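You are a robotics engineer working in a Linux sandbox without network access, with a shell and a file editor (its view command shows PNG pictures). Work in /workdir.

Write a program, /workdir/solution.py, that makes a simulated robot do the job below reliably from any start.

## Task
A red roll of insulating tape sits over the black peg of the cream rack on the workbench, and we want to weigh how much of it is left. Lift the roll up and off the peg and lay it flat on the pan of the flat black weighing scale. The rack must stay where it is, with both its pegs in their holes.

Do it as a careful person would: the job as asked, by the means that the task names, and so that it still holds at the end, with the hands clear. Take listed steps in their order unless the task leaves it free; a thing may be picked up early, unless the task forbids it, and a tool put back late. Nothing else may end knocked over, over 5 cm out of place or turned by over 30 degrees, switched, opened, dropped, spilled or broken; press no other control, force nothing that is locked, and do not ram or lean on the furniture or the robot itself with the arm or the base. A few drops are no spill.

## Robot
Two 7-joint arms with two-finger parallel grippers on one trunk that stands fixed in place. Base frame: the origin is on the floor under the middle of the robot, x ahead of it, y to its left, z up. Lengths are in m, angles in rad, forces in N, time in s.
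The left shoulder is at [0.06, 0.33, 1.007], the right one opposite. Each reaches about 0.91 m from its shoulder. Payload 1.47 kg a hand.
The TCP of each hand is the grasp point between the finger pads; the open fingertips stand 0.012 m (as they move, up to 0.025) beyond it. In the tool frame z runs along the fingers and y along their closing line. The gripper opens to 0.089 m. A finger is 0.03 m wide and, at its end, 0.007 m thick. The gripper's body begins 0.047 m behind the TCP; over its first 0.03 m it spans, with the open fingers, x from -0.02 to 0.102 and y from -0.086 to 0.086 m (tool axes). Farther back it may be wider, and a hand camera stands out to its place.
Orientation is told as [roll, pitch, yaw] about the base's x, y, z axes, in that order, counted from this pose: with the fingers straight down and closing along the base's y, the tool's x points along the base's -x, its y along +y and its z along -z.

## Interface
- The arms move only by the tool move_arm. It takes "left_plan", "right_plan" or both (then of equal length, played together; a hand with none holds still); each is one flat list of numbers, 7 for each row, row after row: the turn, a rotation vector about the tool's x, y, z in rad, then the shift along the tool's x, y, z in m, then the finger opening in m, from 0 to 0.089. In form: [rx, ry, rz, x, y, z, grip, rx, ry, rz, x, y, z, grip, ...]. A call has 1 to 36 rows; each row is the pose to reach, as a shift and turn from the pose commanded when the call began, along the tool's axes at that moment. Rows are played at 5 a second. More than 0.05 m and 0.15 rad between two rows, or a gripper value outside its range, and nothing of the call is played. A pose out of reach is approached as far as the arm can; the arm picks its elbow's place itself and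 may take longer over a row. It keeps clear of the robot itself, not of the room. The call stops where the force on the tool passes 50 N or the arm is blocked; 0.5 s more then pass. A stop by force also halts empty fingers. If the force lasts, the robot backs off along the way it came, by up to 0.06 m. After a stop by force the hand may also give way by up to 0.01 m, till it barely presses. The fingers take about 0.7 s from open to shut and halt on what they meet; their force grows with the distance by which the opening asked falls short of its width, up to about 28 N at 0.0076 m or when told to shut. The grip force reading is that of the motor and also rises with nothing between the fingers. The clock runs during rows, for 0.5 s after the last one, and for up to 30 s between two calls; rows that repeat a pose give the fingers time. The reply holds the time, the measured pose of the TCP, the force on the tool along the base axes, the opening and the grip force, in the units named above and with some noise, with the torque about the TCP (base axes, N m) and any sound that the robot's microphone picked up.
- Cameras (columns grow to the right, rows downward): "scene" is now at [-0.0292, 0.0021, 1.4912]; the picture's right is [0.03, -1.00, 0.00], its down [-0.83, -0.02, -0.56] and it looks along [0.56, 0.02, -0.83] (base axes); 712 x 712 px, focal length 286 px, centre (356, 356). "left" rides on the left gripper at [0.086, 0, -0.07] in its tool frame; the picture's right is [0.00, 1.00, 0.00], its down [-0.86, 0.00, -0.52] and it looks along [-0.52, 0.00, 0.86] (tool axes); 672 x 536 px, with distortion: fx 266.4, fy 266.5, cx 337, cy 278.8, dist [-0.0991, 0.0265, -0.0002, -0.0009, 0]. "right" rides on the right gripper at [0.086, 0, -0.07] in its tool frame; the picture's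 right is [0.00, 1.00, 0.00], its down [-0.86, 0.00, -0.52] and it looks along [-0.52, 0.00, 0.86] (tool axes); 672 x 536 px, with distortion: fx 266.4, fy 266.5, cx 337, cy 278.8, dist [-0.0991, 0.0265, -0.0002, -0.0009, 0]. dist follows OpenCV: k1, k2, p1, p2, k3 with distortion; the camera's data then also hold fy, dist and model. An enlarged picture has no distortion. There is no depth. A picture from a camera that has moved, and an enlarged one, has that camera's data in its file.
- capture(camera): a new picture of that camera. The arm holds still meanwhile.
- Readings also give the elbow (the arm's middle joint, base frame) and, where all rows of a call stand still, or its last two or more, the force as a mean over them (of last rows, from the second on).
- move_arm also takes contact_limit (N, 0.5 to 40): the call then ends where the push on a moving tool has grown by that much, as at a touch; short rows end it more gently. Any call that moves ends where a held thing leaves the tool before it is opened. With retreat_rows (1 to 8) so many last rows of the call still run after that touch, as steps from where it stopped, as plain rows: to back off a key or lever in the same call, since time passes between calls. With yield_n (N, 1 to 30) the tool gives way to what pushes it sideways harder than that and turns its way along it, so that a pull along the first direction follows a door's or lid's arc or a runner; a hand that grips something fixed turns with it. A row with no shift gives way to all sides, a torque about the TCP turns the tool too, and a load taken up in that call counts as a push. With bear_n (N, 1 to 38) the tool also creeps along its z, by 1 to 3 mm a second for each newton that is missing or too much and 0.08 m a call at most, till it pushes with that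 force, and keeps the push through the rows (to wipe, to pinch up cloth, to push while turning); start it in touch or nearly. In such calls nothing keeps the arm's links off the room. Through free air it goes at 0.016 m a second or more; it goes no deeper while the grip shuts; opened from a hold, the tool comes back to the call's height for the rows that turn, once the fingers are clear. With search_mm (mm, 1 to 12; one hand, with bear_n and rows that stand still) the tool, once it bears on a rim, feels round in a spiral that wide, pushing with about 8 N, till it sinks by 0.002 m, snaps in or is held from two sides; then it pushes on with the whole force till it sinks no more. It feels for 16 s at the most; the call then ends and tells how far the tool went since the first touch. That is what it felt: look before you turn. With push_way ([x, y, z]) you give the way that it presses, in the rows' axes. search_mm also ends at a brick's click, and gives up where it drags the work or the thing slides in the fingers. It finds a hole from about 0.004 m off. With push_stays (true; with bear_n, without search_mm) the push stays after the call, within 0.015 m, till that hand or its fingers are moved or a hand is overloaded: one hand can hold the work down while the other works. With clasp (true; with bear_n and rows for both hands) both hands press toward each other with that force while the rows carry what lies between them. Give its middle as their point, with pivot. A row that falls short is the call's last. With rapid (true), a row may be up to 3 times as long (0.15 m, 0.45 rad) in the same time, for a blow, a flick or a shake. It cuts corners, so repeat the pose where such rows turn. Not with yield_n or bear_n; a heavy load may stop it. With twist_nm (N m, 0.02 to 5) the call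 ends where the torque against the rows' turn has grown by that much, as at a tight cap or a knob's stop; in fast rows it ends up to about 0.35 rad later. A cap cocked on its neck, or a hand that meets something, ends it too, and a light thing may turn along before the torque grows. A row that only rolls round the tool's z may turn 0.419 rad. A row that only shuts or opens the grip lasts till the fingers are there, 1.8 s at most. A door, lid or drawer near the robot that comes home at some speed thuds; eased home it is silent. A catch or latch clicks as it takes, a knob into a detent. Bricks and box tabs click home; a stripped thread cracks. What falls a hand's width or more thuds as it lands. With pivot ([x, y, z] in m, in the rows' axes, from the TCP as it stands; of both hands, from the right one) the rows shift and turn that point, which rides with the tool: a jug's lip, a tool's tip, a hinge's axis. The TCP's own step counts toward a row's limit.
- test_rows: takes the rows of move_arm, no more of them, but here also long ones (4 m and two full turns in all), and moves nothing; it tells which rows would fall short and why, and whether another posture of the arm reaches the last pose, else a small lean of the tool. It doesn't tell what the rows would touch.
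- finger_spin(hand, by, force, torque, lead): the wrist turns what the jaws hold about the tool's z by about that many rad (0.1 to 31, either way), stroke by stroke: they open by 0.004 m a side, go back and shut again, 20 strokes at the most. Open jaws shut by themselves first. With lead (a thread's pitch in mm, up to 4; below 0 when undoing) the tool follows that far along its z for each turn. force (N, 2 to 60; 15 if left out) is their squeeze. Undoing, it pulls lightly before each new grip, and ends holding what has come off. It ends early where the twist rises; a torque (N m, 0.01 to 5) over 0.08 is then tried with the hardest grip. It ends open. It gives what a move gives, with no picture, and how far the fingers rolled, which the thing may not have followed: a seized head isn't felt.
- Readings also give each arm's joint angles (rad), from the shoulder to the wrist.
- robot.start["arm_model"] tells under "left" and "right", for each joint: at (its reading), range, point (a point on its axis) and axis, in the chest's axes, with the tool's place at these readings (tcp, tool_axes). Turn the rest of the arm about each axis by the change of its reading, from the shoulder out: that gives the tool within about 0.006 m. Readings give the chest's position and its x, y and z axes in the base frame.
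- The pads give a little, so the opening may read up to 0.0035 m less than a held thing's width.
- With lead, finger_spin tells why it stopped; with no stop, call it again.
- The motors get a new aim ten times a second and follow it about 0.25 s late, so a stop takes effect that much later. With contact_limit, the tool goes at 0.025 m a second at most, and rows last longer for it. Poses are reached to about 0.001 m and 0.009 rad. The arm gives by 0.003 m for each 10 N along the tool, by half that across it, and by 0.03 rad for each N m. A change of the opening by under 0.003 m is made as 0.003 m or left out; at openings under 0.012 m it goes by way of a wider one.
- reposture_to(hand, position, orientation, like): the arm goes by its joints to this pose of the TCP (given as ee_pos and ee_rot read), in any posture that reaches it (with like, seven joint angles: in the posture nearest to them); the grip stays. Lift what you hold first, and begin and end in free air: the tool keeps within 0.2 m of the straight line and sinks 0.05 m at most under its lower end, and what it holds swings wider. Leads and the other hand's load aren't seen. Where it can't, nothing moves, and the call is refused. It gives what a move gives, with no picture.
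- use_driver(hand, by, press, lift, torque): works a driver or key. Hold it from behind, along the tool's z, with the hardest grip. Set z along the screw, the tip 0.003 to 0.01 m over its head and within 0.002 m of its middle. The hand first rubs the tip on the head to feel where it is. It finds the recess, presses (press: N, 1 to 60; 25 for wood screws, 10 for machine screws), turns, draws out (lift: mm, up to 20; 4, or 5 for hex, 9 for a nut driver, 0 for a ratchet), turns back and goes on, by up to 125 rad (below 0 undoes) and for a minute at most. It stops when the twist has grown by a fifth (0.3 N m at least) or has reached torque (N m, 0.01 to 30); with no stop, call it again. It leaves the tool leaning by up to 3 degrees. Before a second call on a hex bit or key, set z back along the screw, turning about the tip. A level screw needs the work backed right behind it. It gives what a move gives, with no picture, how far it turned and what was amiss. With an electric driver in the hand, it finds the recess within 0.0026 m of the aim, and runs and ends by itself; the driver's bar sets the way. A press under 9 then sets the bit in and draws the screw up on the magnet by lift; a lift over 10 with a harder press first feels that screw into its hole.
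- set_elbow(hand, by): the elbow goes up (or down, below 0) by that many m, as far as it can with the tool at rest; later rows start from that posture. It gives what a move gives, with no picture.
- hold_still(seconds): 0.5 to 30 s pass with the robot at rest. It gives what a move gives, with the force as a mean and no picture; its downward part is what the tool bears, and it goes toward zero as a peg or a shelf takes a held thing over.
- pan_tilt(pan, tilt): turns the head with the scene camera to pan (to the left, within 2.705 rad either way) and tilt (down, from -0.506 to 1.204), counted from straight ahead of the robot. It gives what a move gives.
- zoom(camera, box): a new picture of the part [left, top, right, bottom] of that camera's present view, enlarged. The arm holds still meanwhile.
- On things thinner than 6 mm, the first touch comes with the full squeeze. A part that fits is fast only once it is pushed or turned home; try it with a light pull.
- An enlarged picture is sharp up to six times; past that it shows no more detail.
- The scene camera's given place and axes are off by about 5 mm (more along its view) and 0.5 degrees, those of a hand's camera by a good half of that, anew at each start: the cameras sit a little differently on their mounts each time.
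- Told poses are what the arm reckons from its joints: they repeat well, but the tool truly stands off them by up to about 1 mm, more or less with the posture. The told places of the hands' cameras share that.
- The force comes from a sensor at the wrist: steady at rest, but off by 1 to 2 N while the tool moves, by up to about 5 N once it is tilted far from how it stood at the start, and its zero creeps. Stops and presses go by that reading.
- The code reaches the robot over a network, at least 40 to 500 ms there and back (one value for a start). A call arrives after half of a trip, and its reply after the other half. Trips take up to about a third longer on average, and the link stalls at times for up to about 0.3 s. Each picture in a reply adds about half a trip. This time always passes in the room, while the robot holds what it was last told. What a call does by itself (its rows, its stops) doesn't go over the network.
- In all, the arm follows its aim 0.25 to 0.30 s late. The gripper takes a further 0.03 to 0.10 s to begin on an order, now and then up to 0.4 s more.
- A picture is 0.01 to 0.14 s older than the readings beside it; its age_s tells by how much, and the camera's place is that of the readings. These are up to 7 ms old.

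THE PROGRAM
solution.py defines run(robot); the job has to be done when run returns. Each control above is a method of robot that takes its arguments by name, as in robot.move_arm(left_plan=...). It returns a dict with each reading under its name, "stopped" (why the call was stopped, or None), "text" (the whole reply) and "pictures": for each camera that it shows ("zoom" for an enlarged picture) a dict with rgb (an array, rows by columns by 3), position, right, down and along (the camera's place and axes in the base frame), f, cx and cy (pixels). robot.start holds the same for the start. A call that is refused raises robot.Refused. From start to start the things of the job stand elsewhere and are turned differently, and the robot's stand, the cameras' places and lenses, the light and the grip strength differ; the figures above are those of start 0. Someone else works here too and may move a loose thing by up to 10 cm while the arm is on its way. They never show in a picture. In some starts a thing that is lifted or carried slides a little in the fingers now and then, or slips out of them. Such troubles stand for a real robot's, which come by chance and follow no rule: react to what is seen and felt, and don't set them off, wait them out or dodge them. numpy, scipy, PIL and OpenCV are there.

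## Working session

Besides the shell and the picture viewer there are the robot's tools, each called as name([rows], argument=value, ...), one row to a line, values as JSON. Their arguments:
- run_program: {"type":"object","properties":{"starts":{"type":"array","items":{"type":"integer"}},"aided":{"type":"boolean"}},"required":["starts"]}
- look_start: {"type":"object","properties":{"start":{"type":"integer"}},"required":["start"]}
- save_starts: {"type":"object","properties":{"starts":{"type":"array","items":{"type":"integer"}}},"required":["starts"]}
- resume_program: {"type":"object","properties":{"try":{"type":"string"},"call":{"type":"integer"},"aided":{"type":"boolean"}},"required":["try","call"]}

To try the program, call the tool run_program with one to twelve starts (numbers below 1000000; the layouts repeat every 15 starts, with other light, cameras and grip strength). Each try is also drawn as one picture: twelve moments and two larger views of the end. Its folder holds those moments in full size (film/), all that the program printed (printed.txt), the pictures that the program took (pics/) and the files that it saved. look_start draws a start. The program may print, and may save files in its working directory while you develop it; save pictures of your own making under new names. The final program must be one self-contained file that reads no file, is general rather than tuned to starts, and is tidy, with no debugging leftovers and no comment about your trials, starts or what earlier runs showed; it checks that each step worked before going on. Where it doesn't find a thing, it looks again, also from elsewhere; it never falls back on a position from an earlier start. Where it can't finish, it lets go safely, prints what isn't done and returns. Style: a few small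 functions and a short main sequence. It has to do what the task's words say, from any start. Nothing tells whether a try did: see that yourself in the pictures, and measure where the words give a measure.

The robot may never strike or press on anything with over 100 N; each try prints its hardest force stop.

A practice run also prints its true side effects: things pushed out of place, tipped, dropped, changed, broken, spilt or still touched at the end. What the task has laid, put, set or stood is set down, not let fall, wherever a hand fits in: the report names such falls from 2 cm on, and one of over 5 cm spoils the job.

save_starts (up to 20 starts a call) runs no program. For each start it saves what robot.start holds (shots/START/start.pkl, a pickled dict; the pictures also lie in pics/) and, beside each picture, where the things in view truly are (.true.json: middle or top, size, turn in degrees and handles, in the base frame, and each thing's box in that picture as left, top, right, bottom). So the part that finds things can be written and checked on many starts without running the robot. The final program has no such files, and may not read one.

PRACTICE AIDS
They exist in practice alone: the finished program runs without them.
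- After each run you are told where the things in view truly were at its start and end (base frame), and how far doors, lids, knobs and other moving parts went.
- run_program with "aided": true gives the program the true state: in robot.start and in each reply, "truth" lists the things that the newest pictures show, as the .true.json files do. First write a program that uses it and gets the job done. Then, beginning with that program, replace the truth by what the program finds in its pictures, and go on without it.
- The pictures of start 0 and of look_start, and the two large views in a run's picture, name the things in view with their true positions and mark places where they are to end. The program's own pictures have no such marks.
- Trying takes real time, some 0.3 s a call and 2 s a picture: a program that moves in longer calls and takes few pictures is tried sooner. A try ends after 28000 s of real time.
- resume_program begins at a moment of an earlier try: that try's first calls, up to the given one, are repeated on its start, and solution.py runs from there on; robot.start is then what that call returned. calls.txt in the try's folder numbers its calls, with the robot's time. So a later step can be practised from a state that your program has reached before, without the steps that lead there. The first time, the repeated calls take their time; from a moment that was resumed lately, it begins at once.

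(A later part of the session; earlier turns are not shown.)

View /workdir/pics/m_scene0.png

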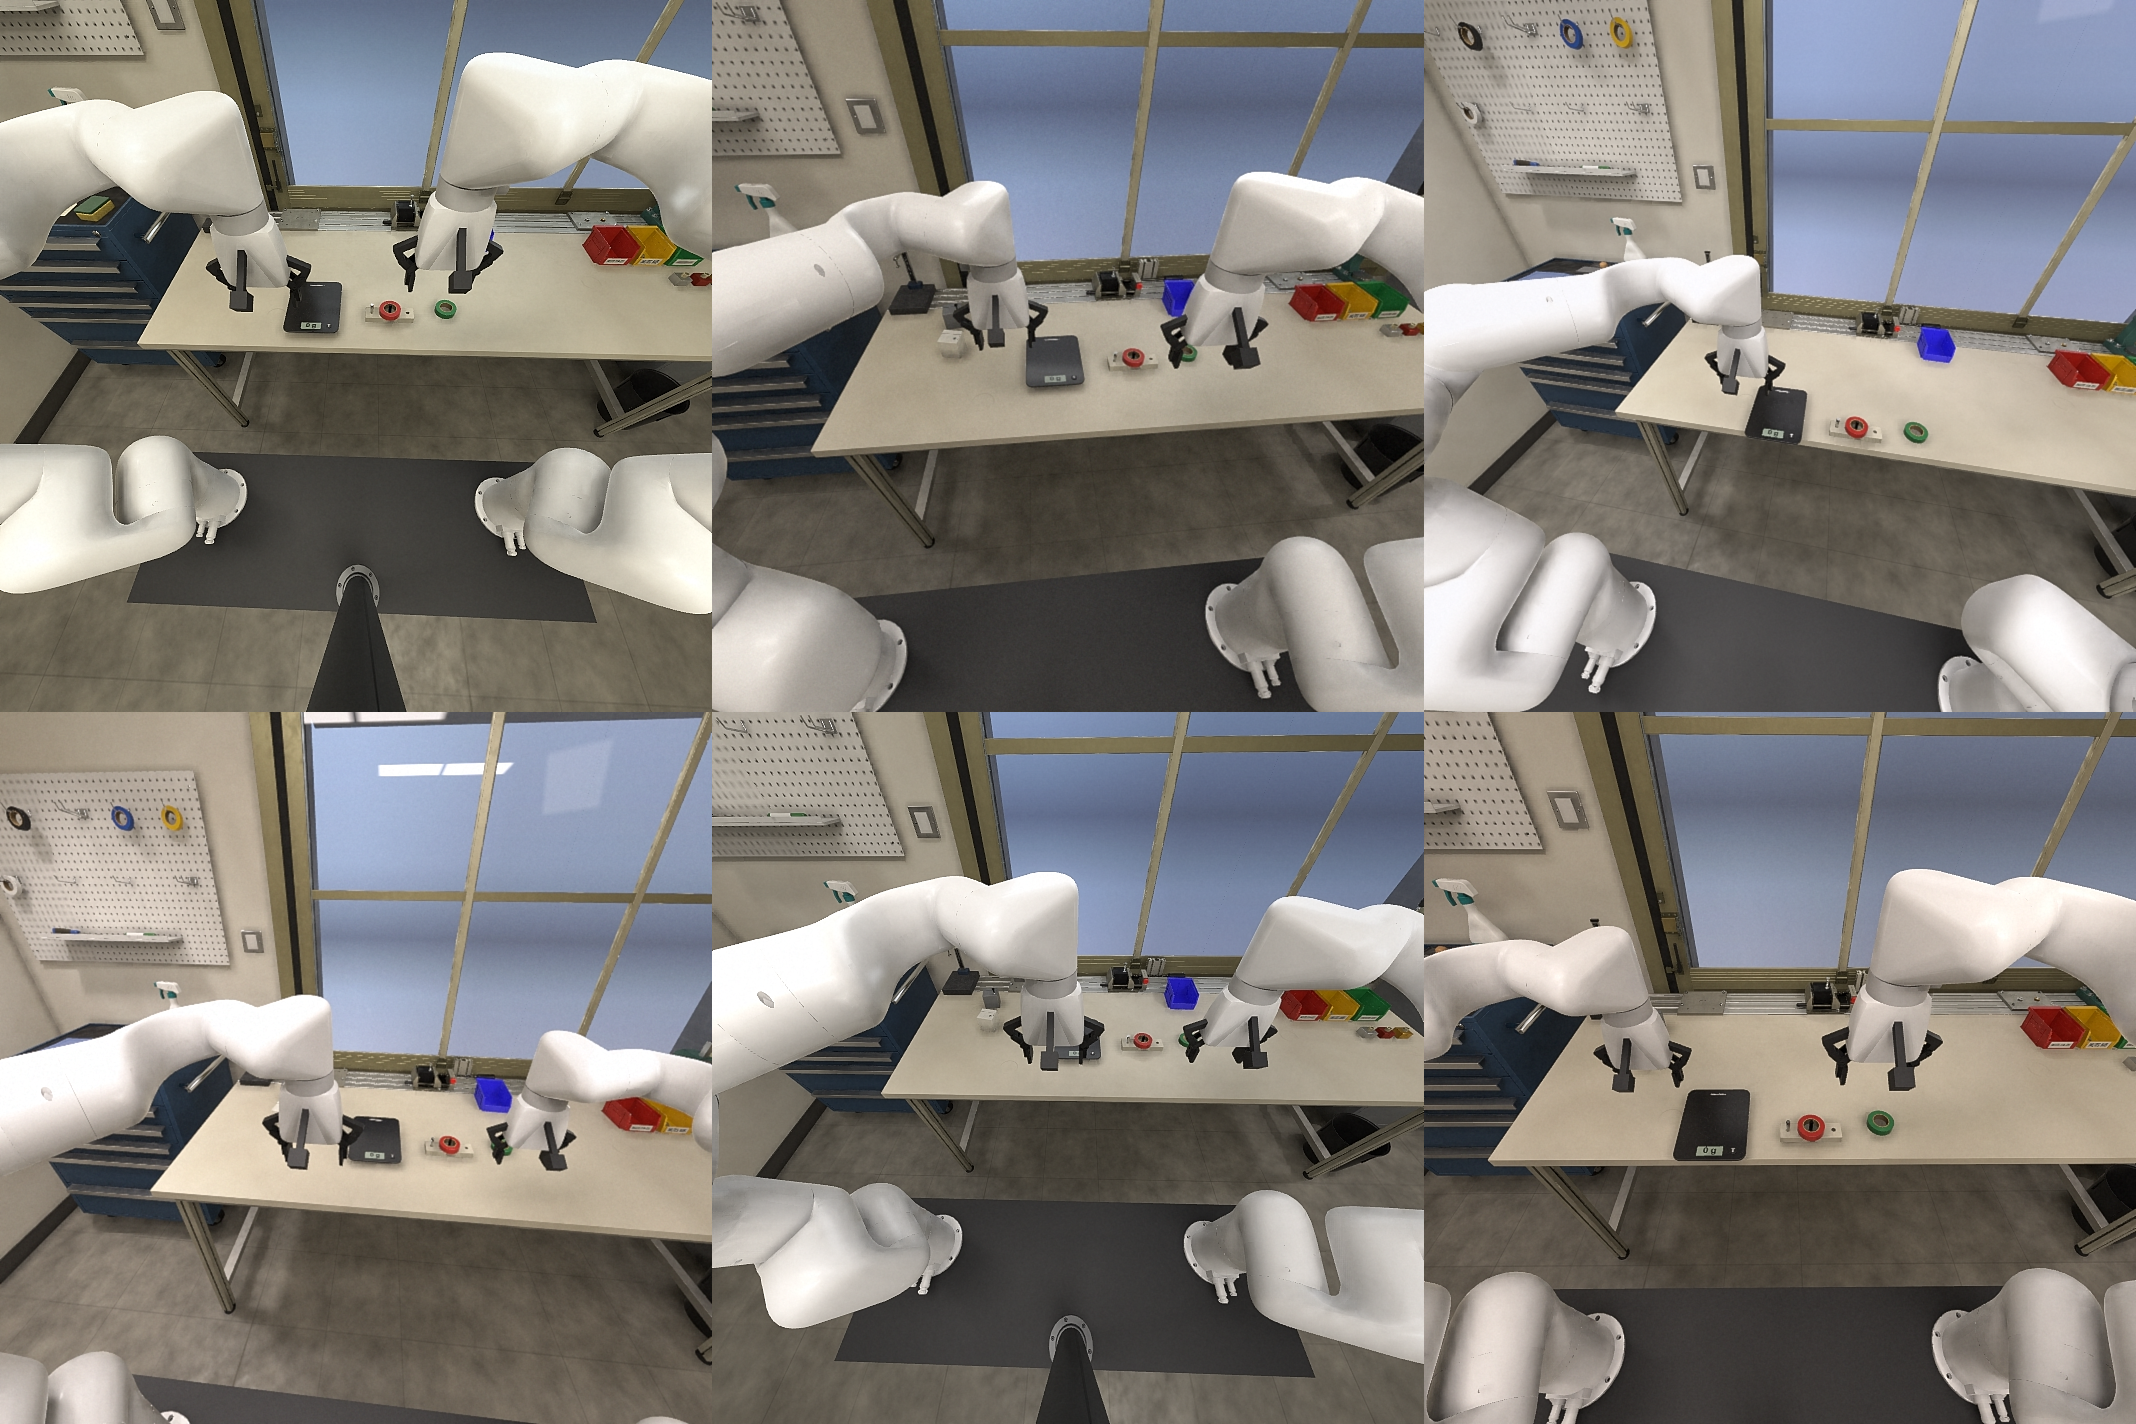

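View /workdir/pics/m_scene1.png

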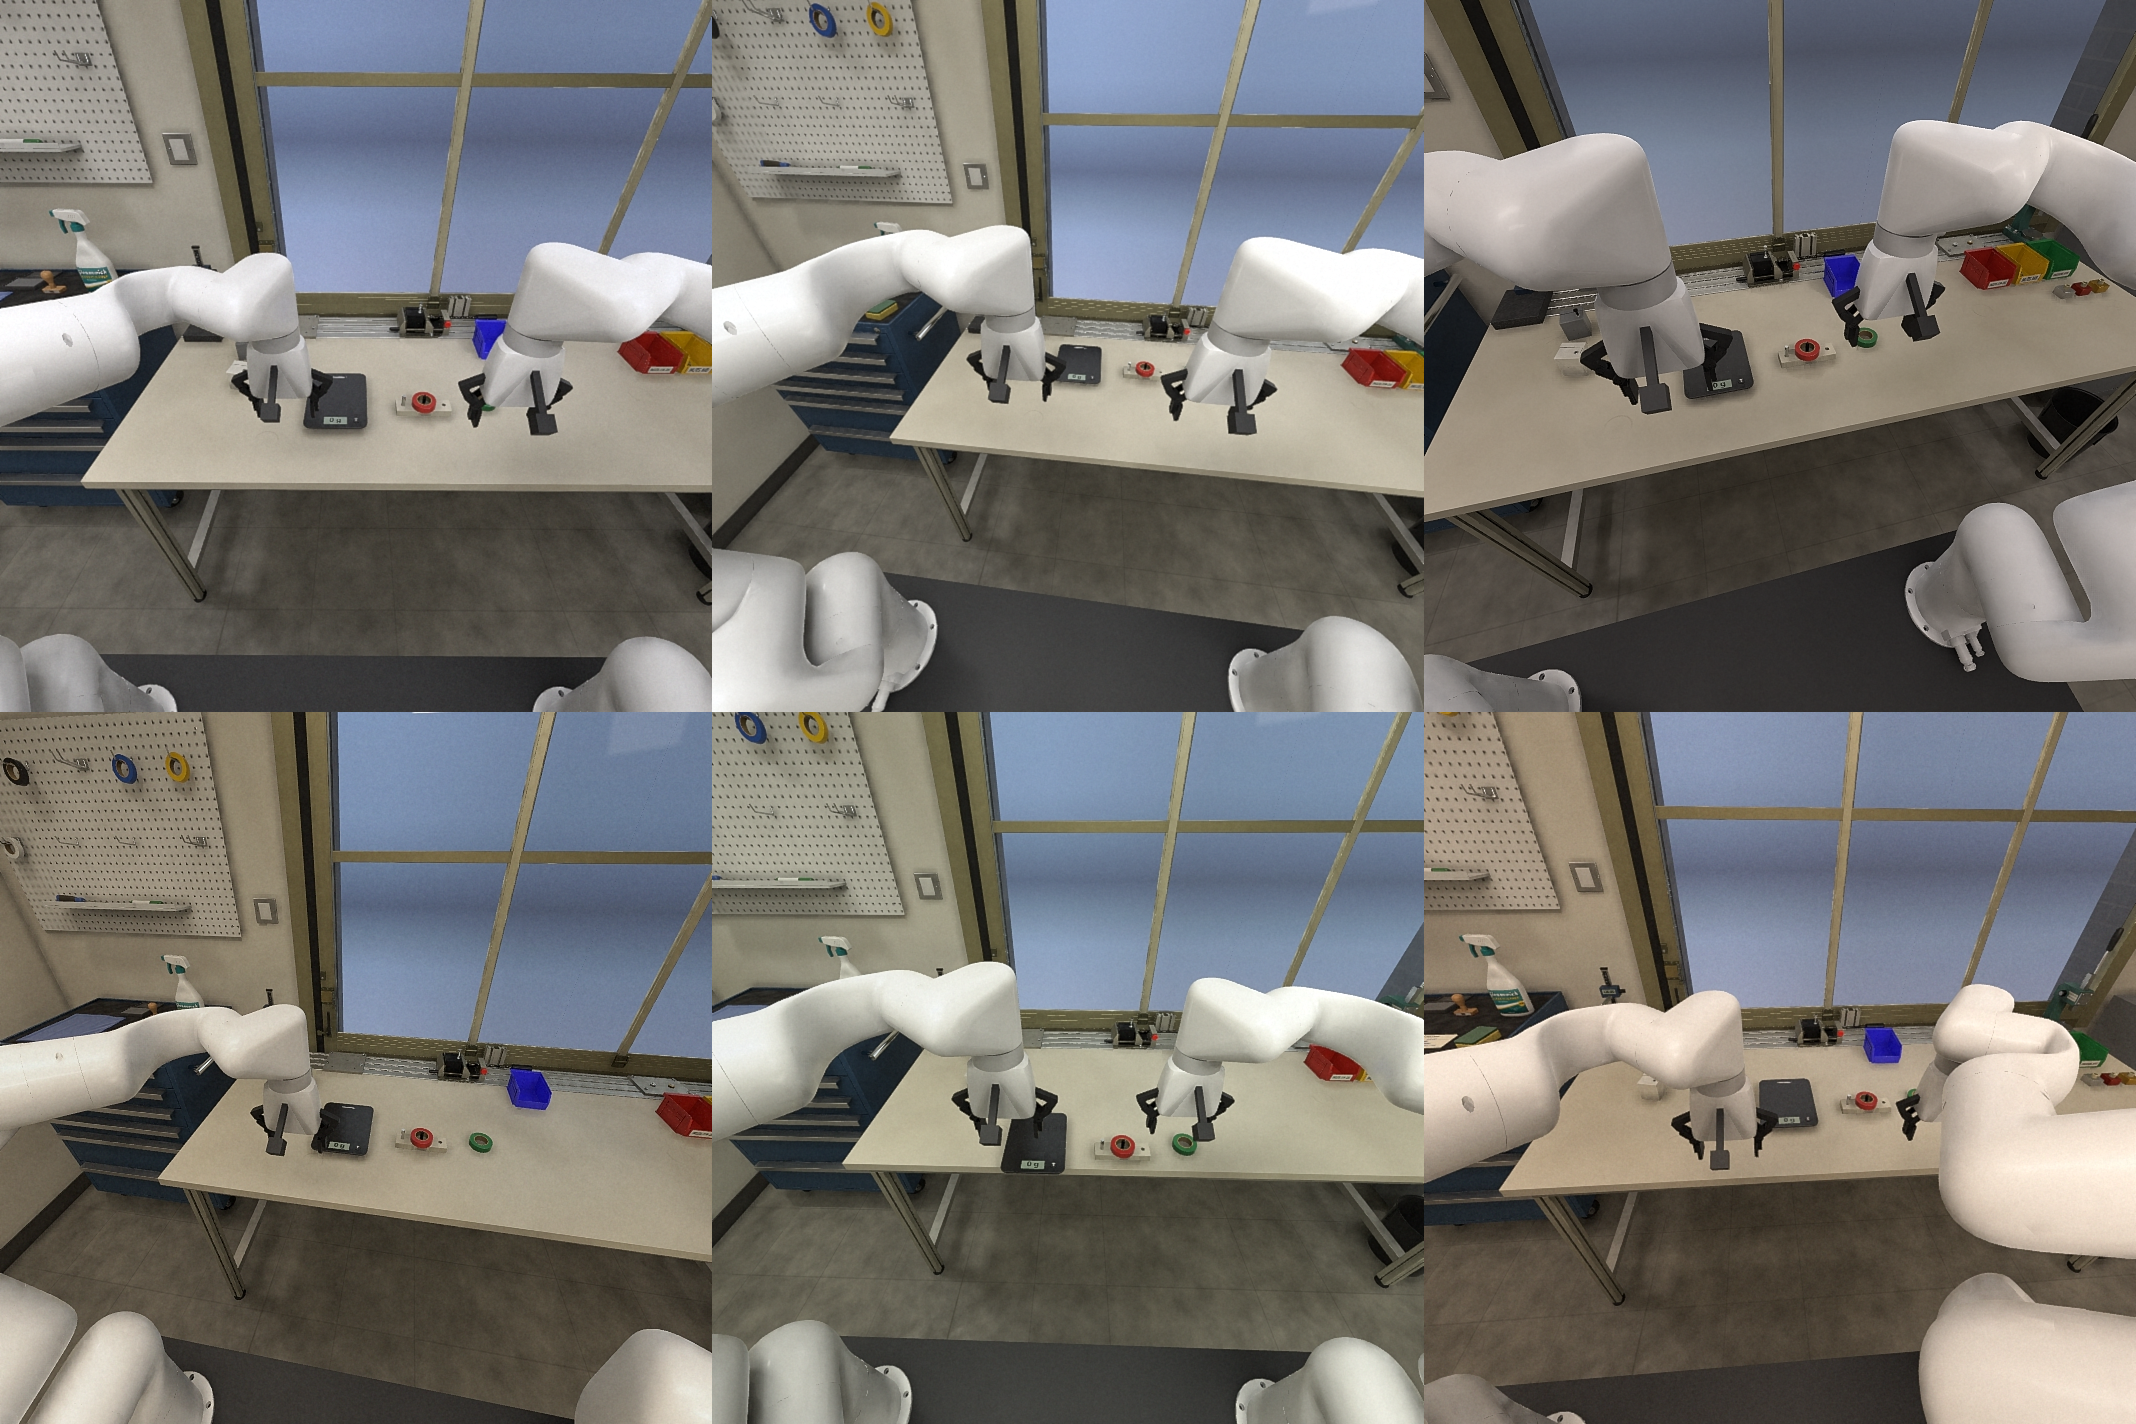

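View /workdir/pics/m_scene2.png

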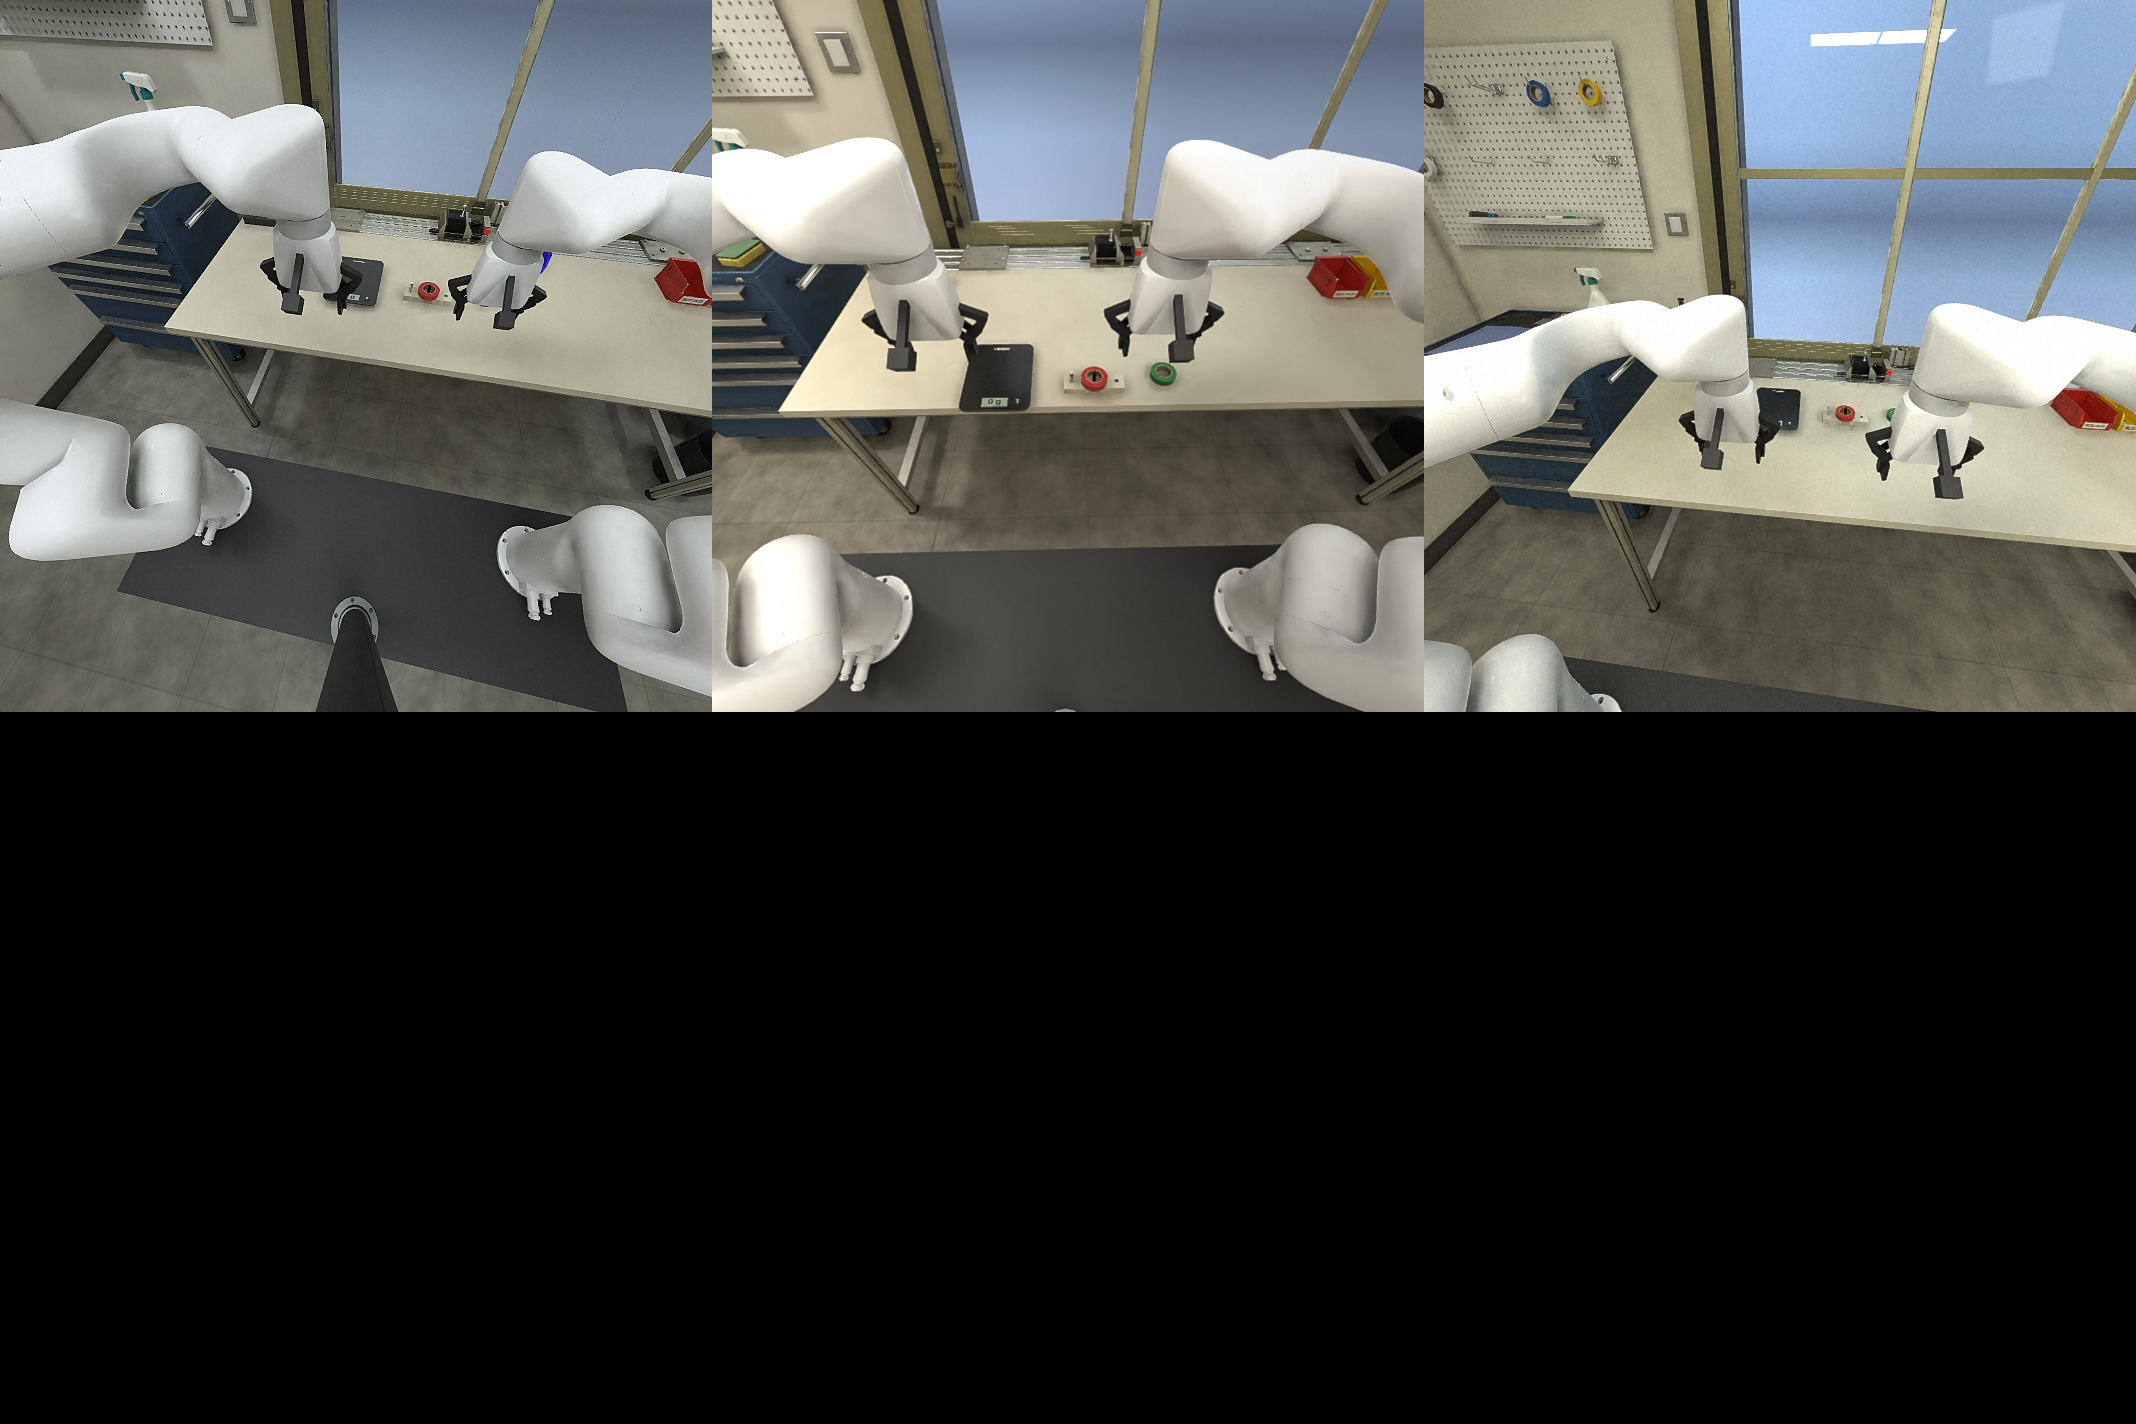

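View /workdir/pics/m_right0.png

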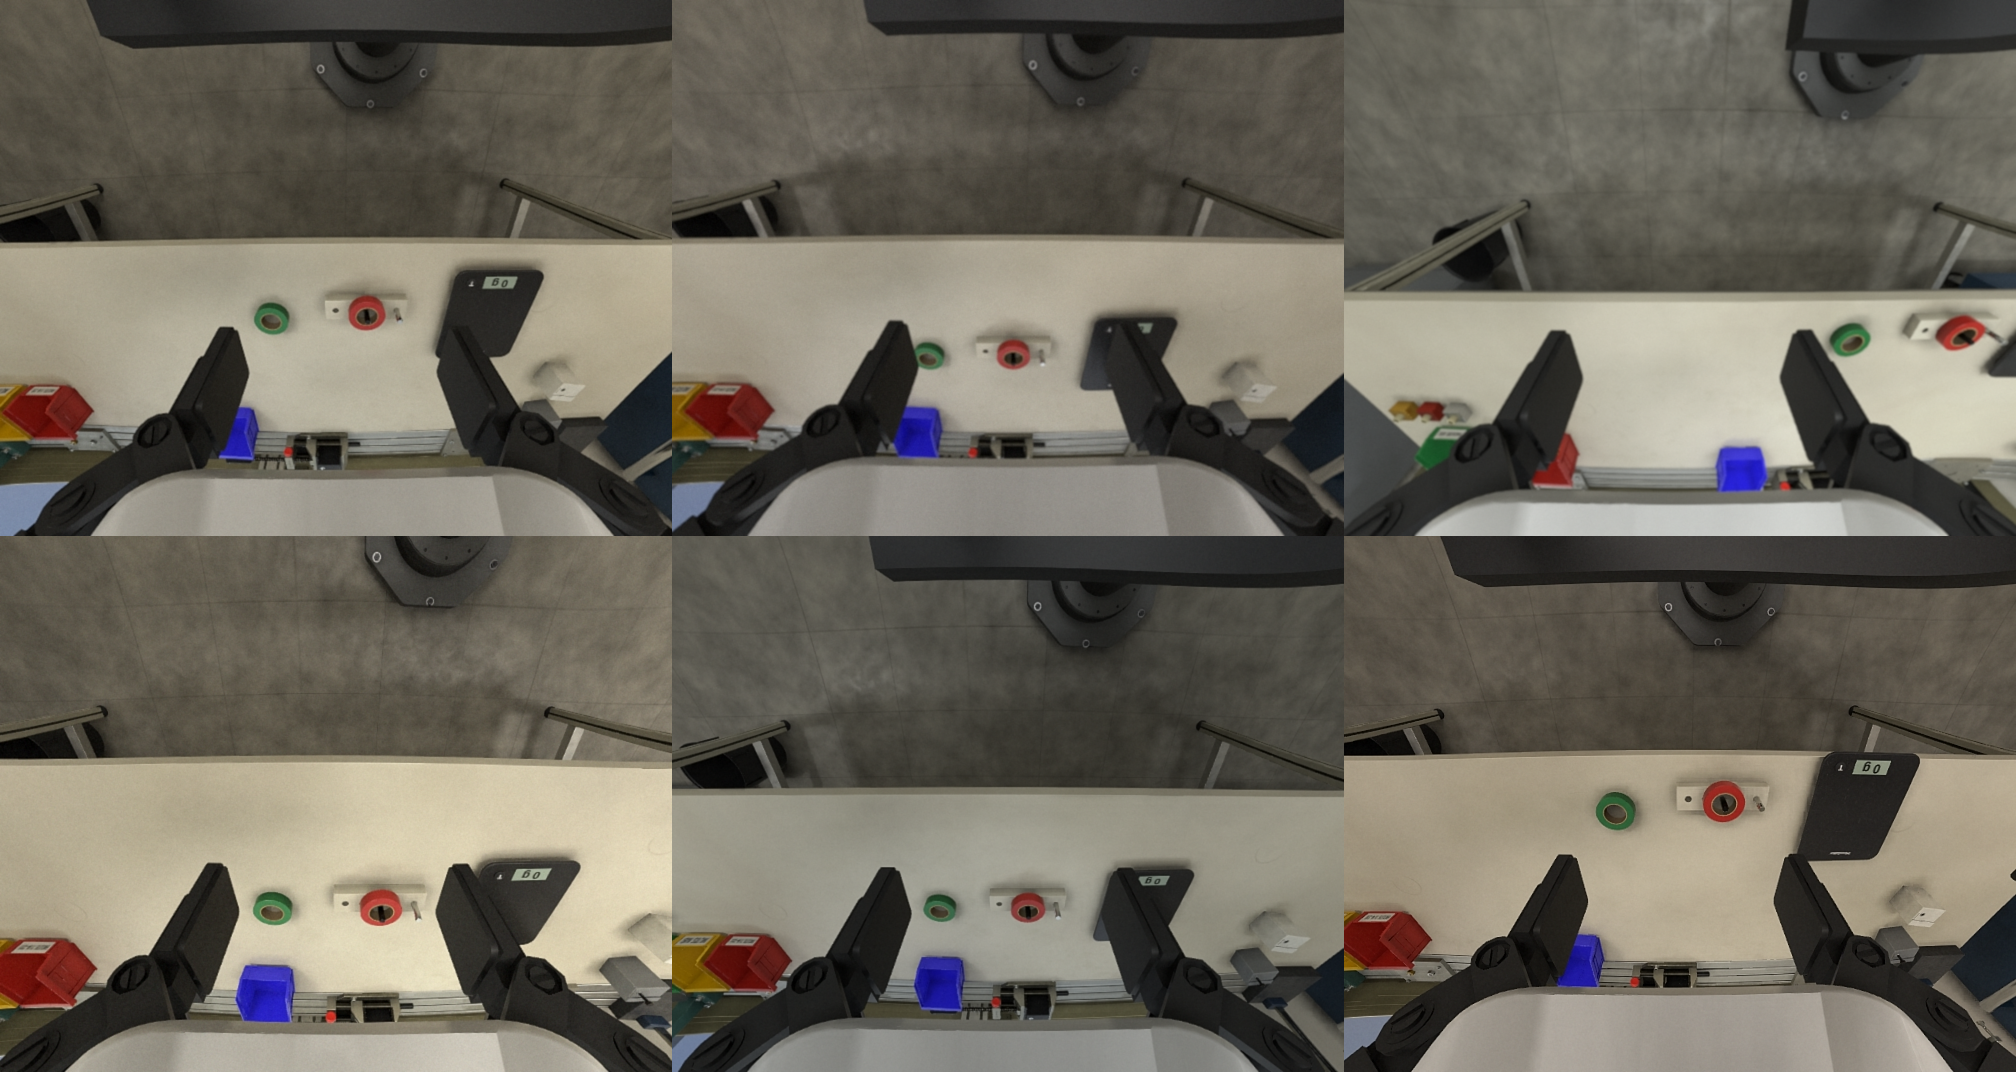

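View /workdir/pics/m_right1.png

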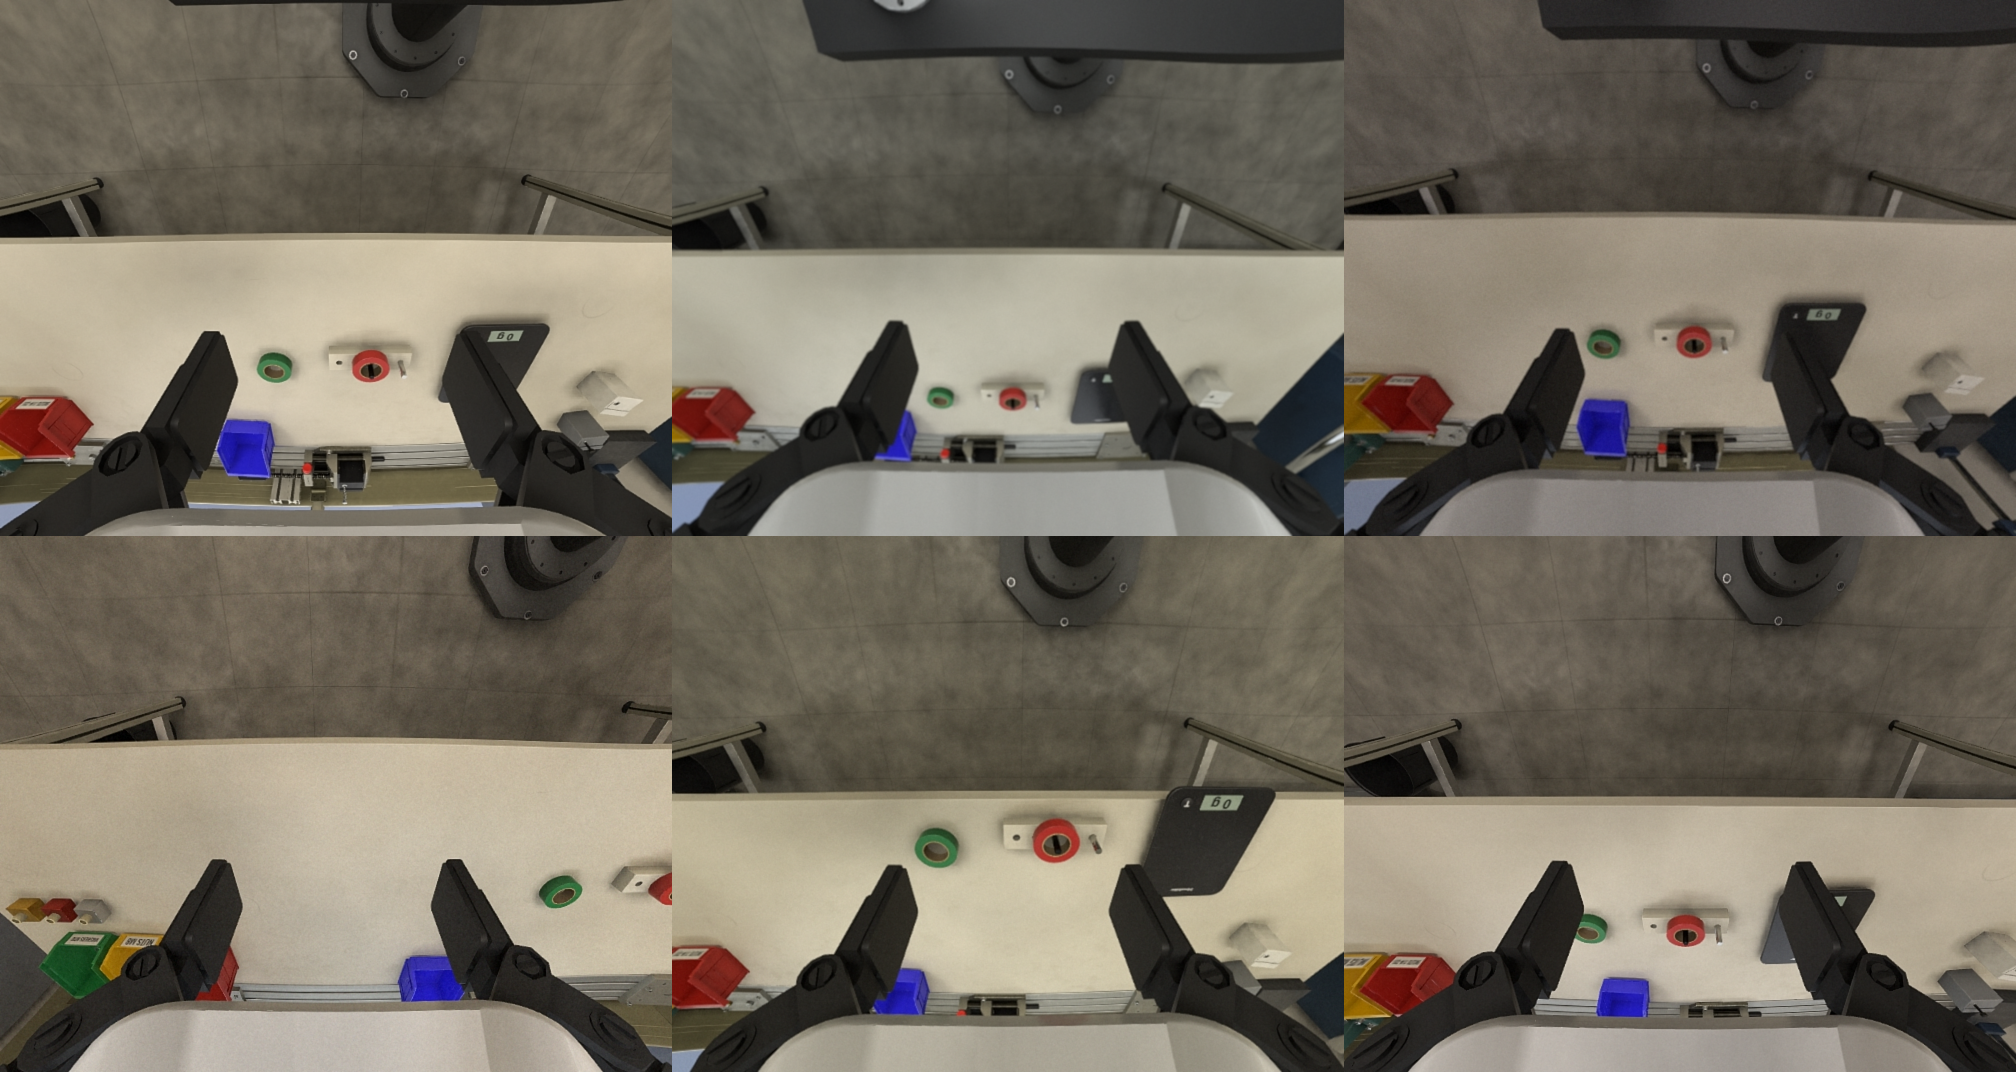

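```bash
cd /workdir; cat > solution.py <<'E'
import numpy as np
from scipy.spatial.transform import Rotation as Rot
DOWN=np.diag([-1.,1.,-1.])
def pose_R(heading,tilt):
    return Rot.from_euler('z',heading).as_matrix()@Rot.from_euler('y',-tilt).as_matrix()@Rot.from_euler('z',np.pi).as_matrix()@DOWN
class B:
    def __init__(s,robot): s.r=robot; s.last=robot.start; s.grip={'left':.089,'right':.089}
    def pose(s,h): return np.array(s.last[h+'_ee_pos']),Rot.from_euler('xyz',s.last[h+'_ee_rot']).as_matrix()@DOWN
    def rows(s,h,p,R,step=.035):
        p0,R0=s.pose(h)
        d=R0.T@(np.array(p)-p0); w=Rot.from_matrix(R0.T@R).as_rotvec()
        n=int(max(1,np.ceil(np.linalg.norm(d)/step),np.ceil(np.linalg.norm(w)/.13)))
        return [float(v) for i in range(1,n+1) for v in [*(w*i/n),*(d*i/n),s.grip[h]]]
    def go(s,h,p,R,step=.035,**k):
        s.last=s.r.move_arm(**{h+'_plan':s.rows(h,p,R,step)},**k)
        print(h,'go',np.round(p,4),'->',s.last[h+'_ee_pos'],s.last[h+'_ee_rot'],s.last['stopped'],s.last[h+'_wrist_force'],s.last[h+'_finger_gap'],s.last[h+'_joint angles'],s.last['time'],list(s.last.get('pictures',{})))
        return s.last
def run(robot):
    b=B(robot)
    print(robot.start['truth'])
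    r=b.go('left',[.35,.45,1.1],DOWN); print(r['text']); print(r.keys())
    b.go('right',[.40,-.40,1.1],Rot.from_euler('z',-1.4).as_matrix()@DOWN)
    r=robot.capture(camera='scene'); print(r['text'])
    r=robot.zoom(camera='scene',box=[280,330,480,530]); print(r['text'],{k:{a:(b_ if a!='rgb' else b_.shape) for a,b_ in v.items()} for k,v in r['pictures'].items()})
    b.go('right',[.55,-.20,1.0],pose_R(.3,0))
    for tgt in ([.813,-.13,.845],[.861,.11,.84],[.83,.08,.84]):
        for t in (10,20,30,45,60):
            hd=np.arctan2(tgt[1]+.33,tgt[0]-.06)
            r=robot.test_rows(right_plan=b.rows('right',tgt,pose_R(hd,np.radians(t))))
            print(tgt,t,r if 'text' not in r else r['text'][:600], [k for k in r])
    for t in (0,20,45):
        for g in (.089,.075,.062):
            R=pose_R(.4,np.radians(t)); b.grip['right']=g
            b.go('right',[.62,-.10,.84],R)
            r=b.go('right',[.62,-.10,.80],R,step=.003,contact_limit=3)
            if t==0 and g==.089: print(r['text'])
            print('TOUCH',t,g,r['right_ee_pos'][2]-.8,r['right_wrist_force'])
            b.go('right',[.62,-.10,.84],R)
    b.grip['right']=.089
    R=pose_R(.5,np.radians(30))
    b.go('right',[.65,-.17,.95],R)
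    b.go('right',[.78,-.15,.93],R)
    robot.capture(camera='right')
    r=robot.zoom(camera='right',box=[220,150,460,390]); print(r['text'],{k:{a:(b_ if a!='rgb' else b_.shape) for a,b_ in v.items()} for k,v in r['pictures'].items()})
    robot.capture(camera='scene')
E
```

```text
(no output)
```

run_program(starts=[14], aided=true)

```text
start 14: the program ran to its end; ended at 68 s after 52 calls; force stops 0; side effects: none; picture: runs/002_start14/film.png
truly, at the start (base frame, m): insulating tape roll middle [0.813, -0.13, 0.831], turned -90.0 degrees; bench scale pan top [0.861, 0.11, 0.818], turned -90.0 degrees
truly, at the end (base frame, m): insulating tape roll middle [0.813, -0.13, 0.831], turned -90.0 degrees; bench scale pan top [0.861, 0.11, 0.818], turned -90.0 degrees; dowel pin middle [0.813, -0.13, 0.831], turned -90.0 degrees; pin rack middle [0.813, -0.13, 0.811], turned -90.0 degrees; dowel pin middle [0.813, -0.074, 0.831], turned -90.0 degrees; insulating tape roll middle [0.843, -0.31, 0.809], turned -90.0 degrees; bench scale tare button middle [0.757, 0.055, 0.819], slid to -0.0 (shut 0.0, open 0.002); bench scale middle [0.843, 0.11, 0.809], turned -90.0 degrees; vise release button middle [1.065, -0.323, 0.848], slid to -0.0 (shut 0.0, open 0.006); test block middle [1.112, -0.209, 0.843], turned -90.0 degrees; vise jaw middle [1.114, -0.254, 0.833], slid to 0.0616 (shut 0.0, open 0.097); parts bin middle [0.982, -0.461, 0.838], turned -92.0 degrees; vise handle middle [1.114, -0.436, 0.847], turned to 0.0 degrees (shut 0.0, open 360.0)
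truly, parts that move: bench scale tare button slides from 0 (shut) to 2 (open) mm: -0 at the start, -0 to -0 on the way, -0 at the end; vise release button slides from 0 (shut) to 6 (open) mm: -0 at the start, -0 to -0 on the way, -0 at the end; vise jaw slides from 0 (shut) to 97 (open) mm: 61.6 at the start, 61.6 to 61.6 on the way, 61.6 at the end; vise handle turns from 0 (shut) to 360 (open) degrees: 0 at the start, 0 to 0 on the way, 0 at the end
ed by as much as was asked; the commanded pose now lies on the row's line, as far along as the tool got [-0.2, 0.2, 0.2] 0.0889 [0.183, 0.527, 0.281, 2.276, 0.278, -0.449, -0.33] 51.0 []
TOUCH 45 0.089 0.019999999999999907 [-0.2, 0.2, 0.2]
right go [ 0.62 -0.1   0.84] -> [0.6192, -0.1004, 0.8394] [0.0, 0.784, -2.744] None [-0.4, 0.1, 0.1] 0.0889 [0.188, 0.464, 0.274, 2.29, 0.293, -0.403, -0.33] 52.0 []
right go [ 0.62 -0.1   0.84] -> [0.6206, -0.0999, 0.8408] [0.002, 0.784, -2.735] None [-0.2, 0.0, 0.1] 0.0749 [0.176, 0.464, 0.283, 2.286, 0.278, -0.396, -0.33] 53.6 []
right go [ 0.62 -0.1   0.8 ] -> [0.6205, -0.0999, 0.8235] [0.0, 0.784, -2.735] stopped in row 8 (right hand): the force on the tool changed by as much as was asked; the commanded pose now lies on the row's line, as far along as the tool got [-0.7, -0.1, 0.3] 0.0749 [0.169, 0.517, 0.288, 2.279, 0.26, -0.438, -0.326] 56.1 []
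TOUCH 45 0.075 0.023499999999999965 [-0.7, -0.1, 0.3]
right go [ 0.62 -0.1   0.84] -> [0.6194, -0.0998, 0.8394] [0.004, 0.792, -2.74] None [-0.2, -0.4, -0.3] 0.0749 [0.19, 0.469, 0.274, 2.292, 0.288, -0.419, -0.326] 57.1 []
right go [ 0.62 -0.1   0.84] -> [0.6202, -0.0999, 0.8407] [0.0, 0.784, -2.744] None [-0.3, -0.1, -0.2] 0.0619 [0.194, 0.463, 0.271, 2.286, 0.291, -0.398, -0.328] 58.7 []
right go [ 0.62 -0.1   0.8 ] -> [0.6202, -0.0999, 0.8257] [0.0, 0.784, -2.744] stopped in row 7 (right hand): the force on the tool changed by as much as was asked; the commanded pose now lies on the row's line, as far along as the tool got [-0.3, -0.2, 0.5] 0.0619 [0.187, 0.508, 0.276, 2.279, 0.276, -0.435, -0.325] 61.0 []
TOUCH 45 0.062 0.025699999999999945 [-0.3, -0.2, 0.5]
right go [ 0.62 -0.1   0.84] -> [0.6196, -0.1011, 0.8398] [0.001, 0.784, -2.744] None [0.1, -0.8, -0.1] 0.0619 [0.19, 0.463, 0.271, 2.292, 0.286, -0.401, -0.325] 62.0 []
right go [ 0.65 -0.17  0.95] -> [0.6503, -0.1695, 0.95] [-0.003, 0.527, -2.643] None [-0.2, 0.1, -0.1] 0.0889 [-0.066, 0.215, 0.326, 2.046, 0.176, 0.387, -0.41] 64.5 []
right go [ 0.78 -0.15  0.93] -> [0.7798, -0.1498, 0.9309] [-0.003, 0.527, -2.643] None [-0.3, -0.2, -0.1] 0.0889 [0.042, 0.665, 0.234, 1.428, 0.023, 0.557, -0.325] 66.9 []
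2.15 times; it has an f, cx and cy of its own {'zoom': {'position': array([ 0.8145, -0.1316,  1.0339]), 'right': array([ 0.4792, -0.8777, -0.0031]), 'down': array([-0.8776, -0.4792,  0.0165]), 'along': array([-0.016 , -0.0052, -0.9999]), 'f': 572.9, 'cx': 328.4, 'cy': 289.0, 'age_s': 0.111, 'rgb': (538, 672, 3)}}
```

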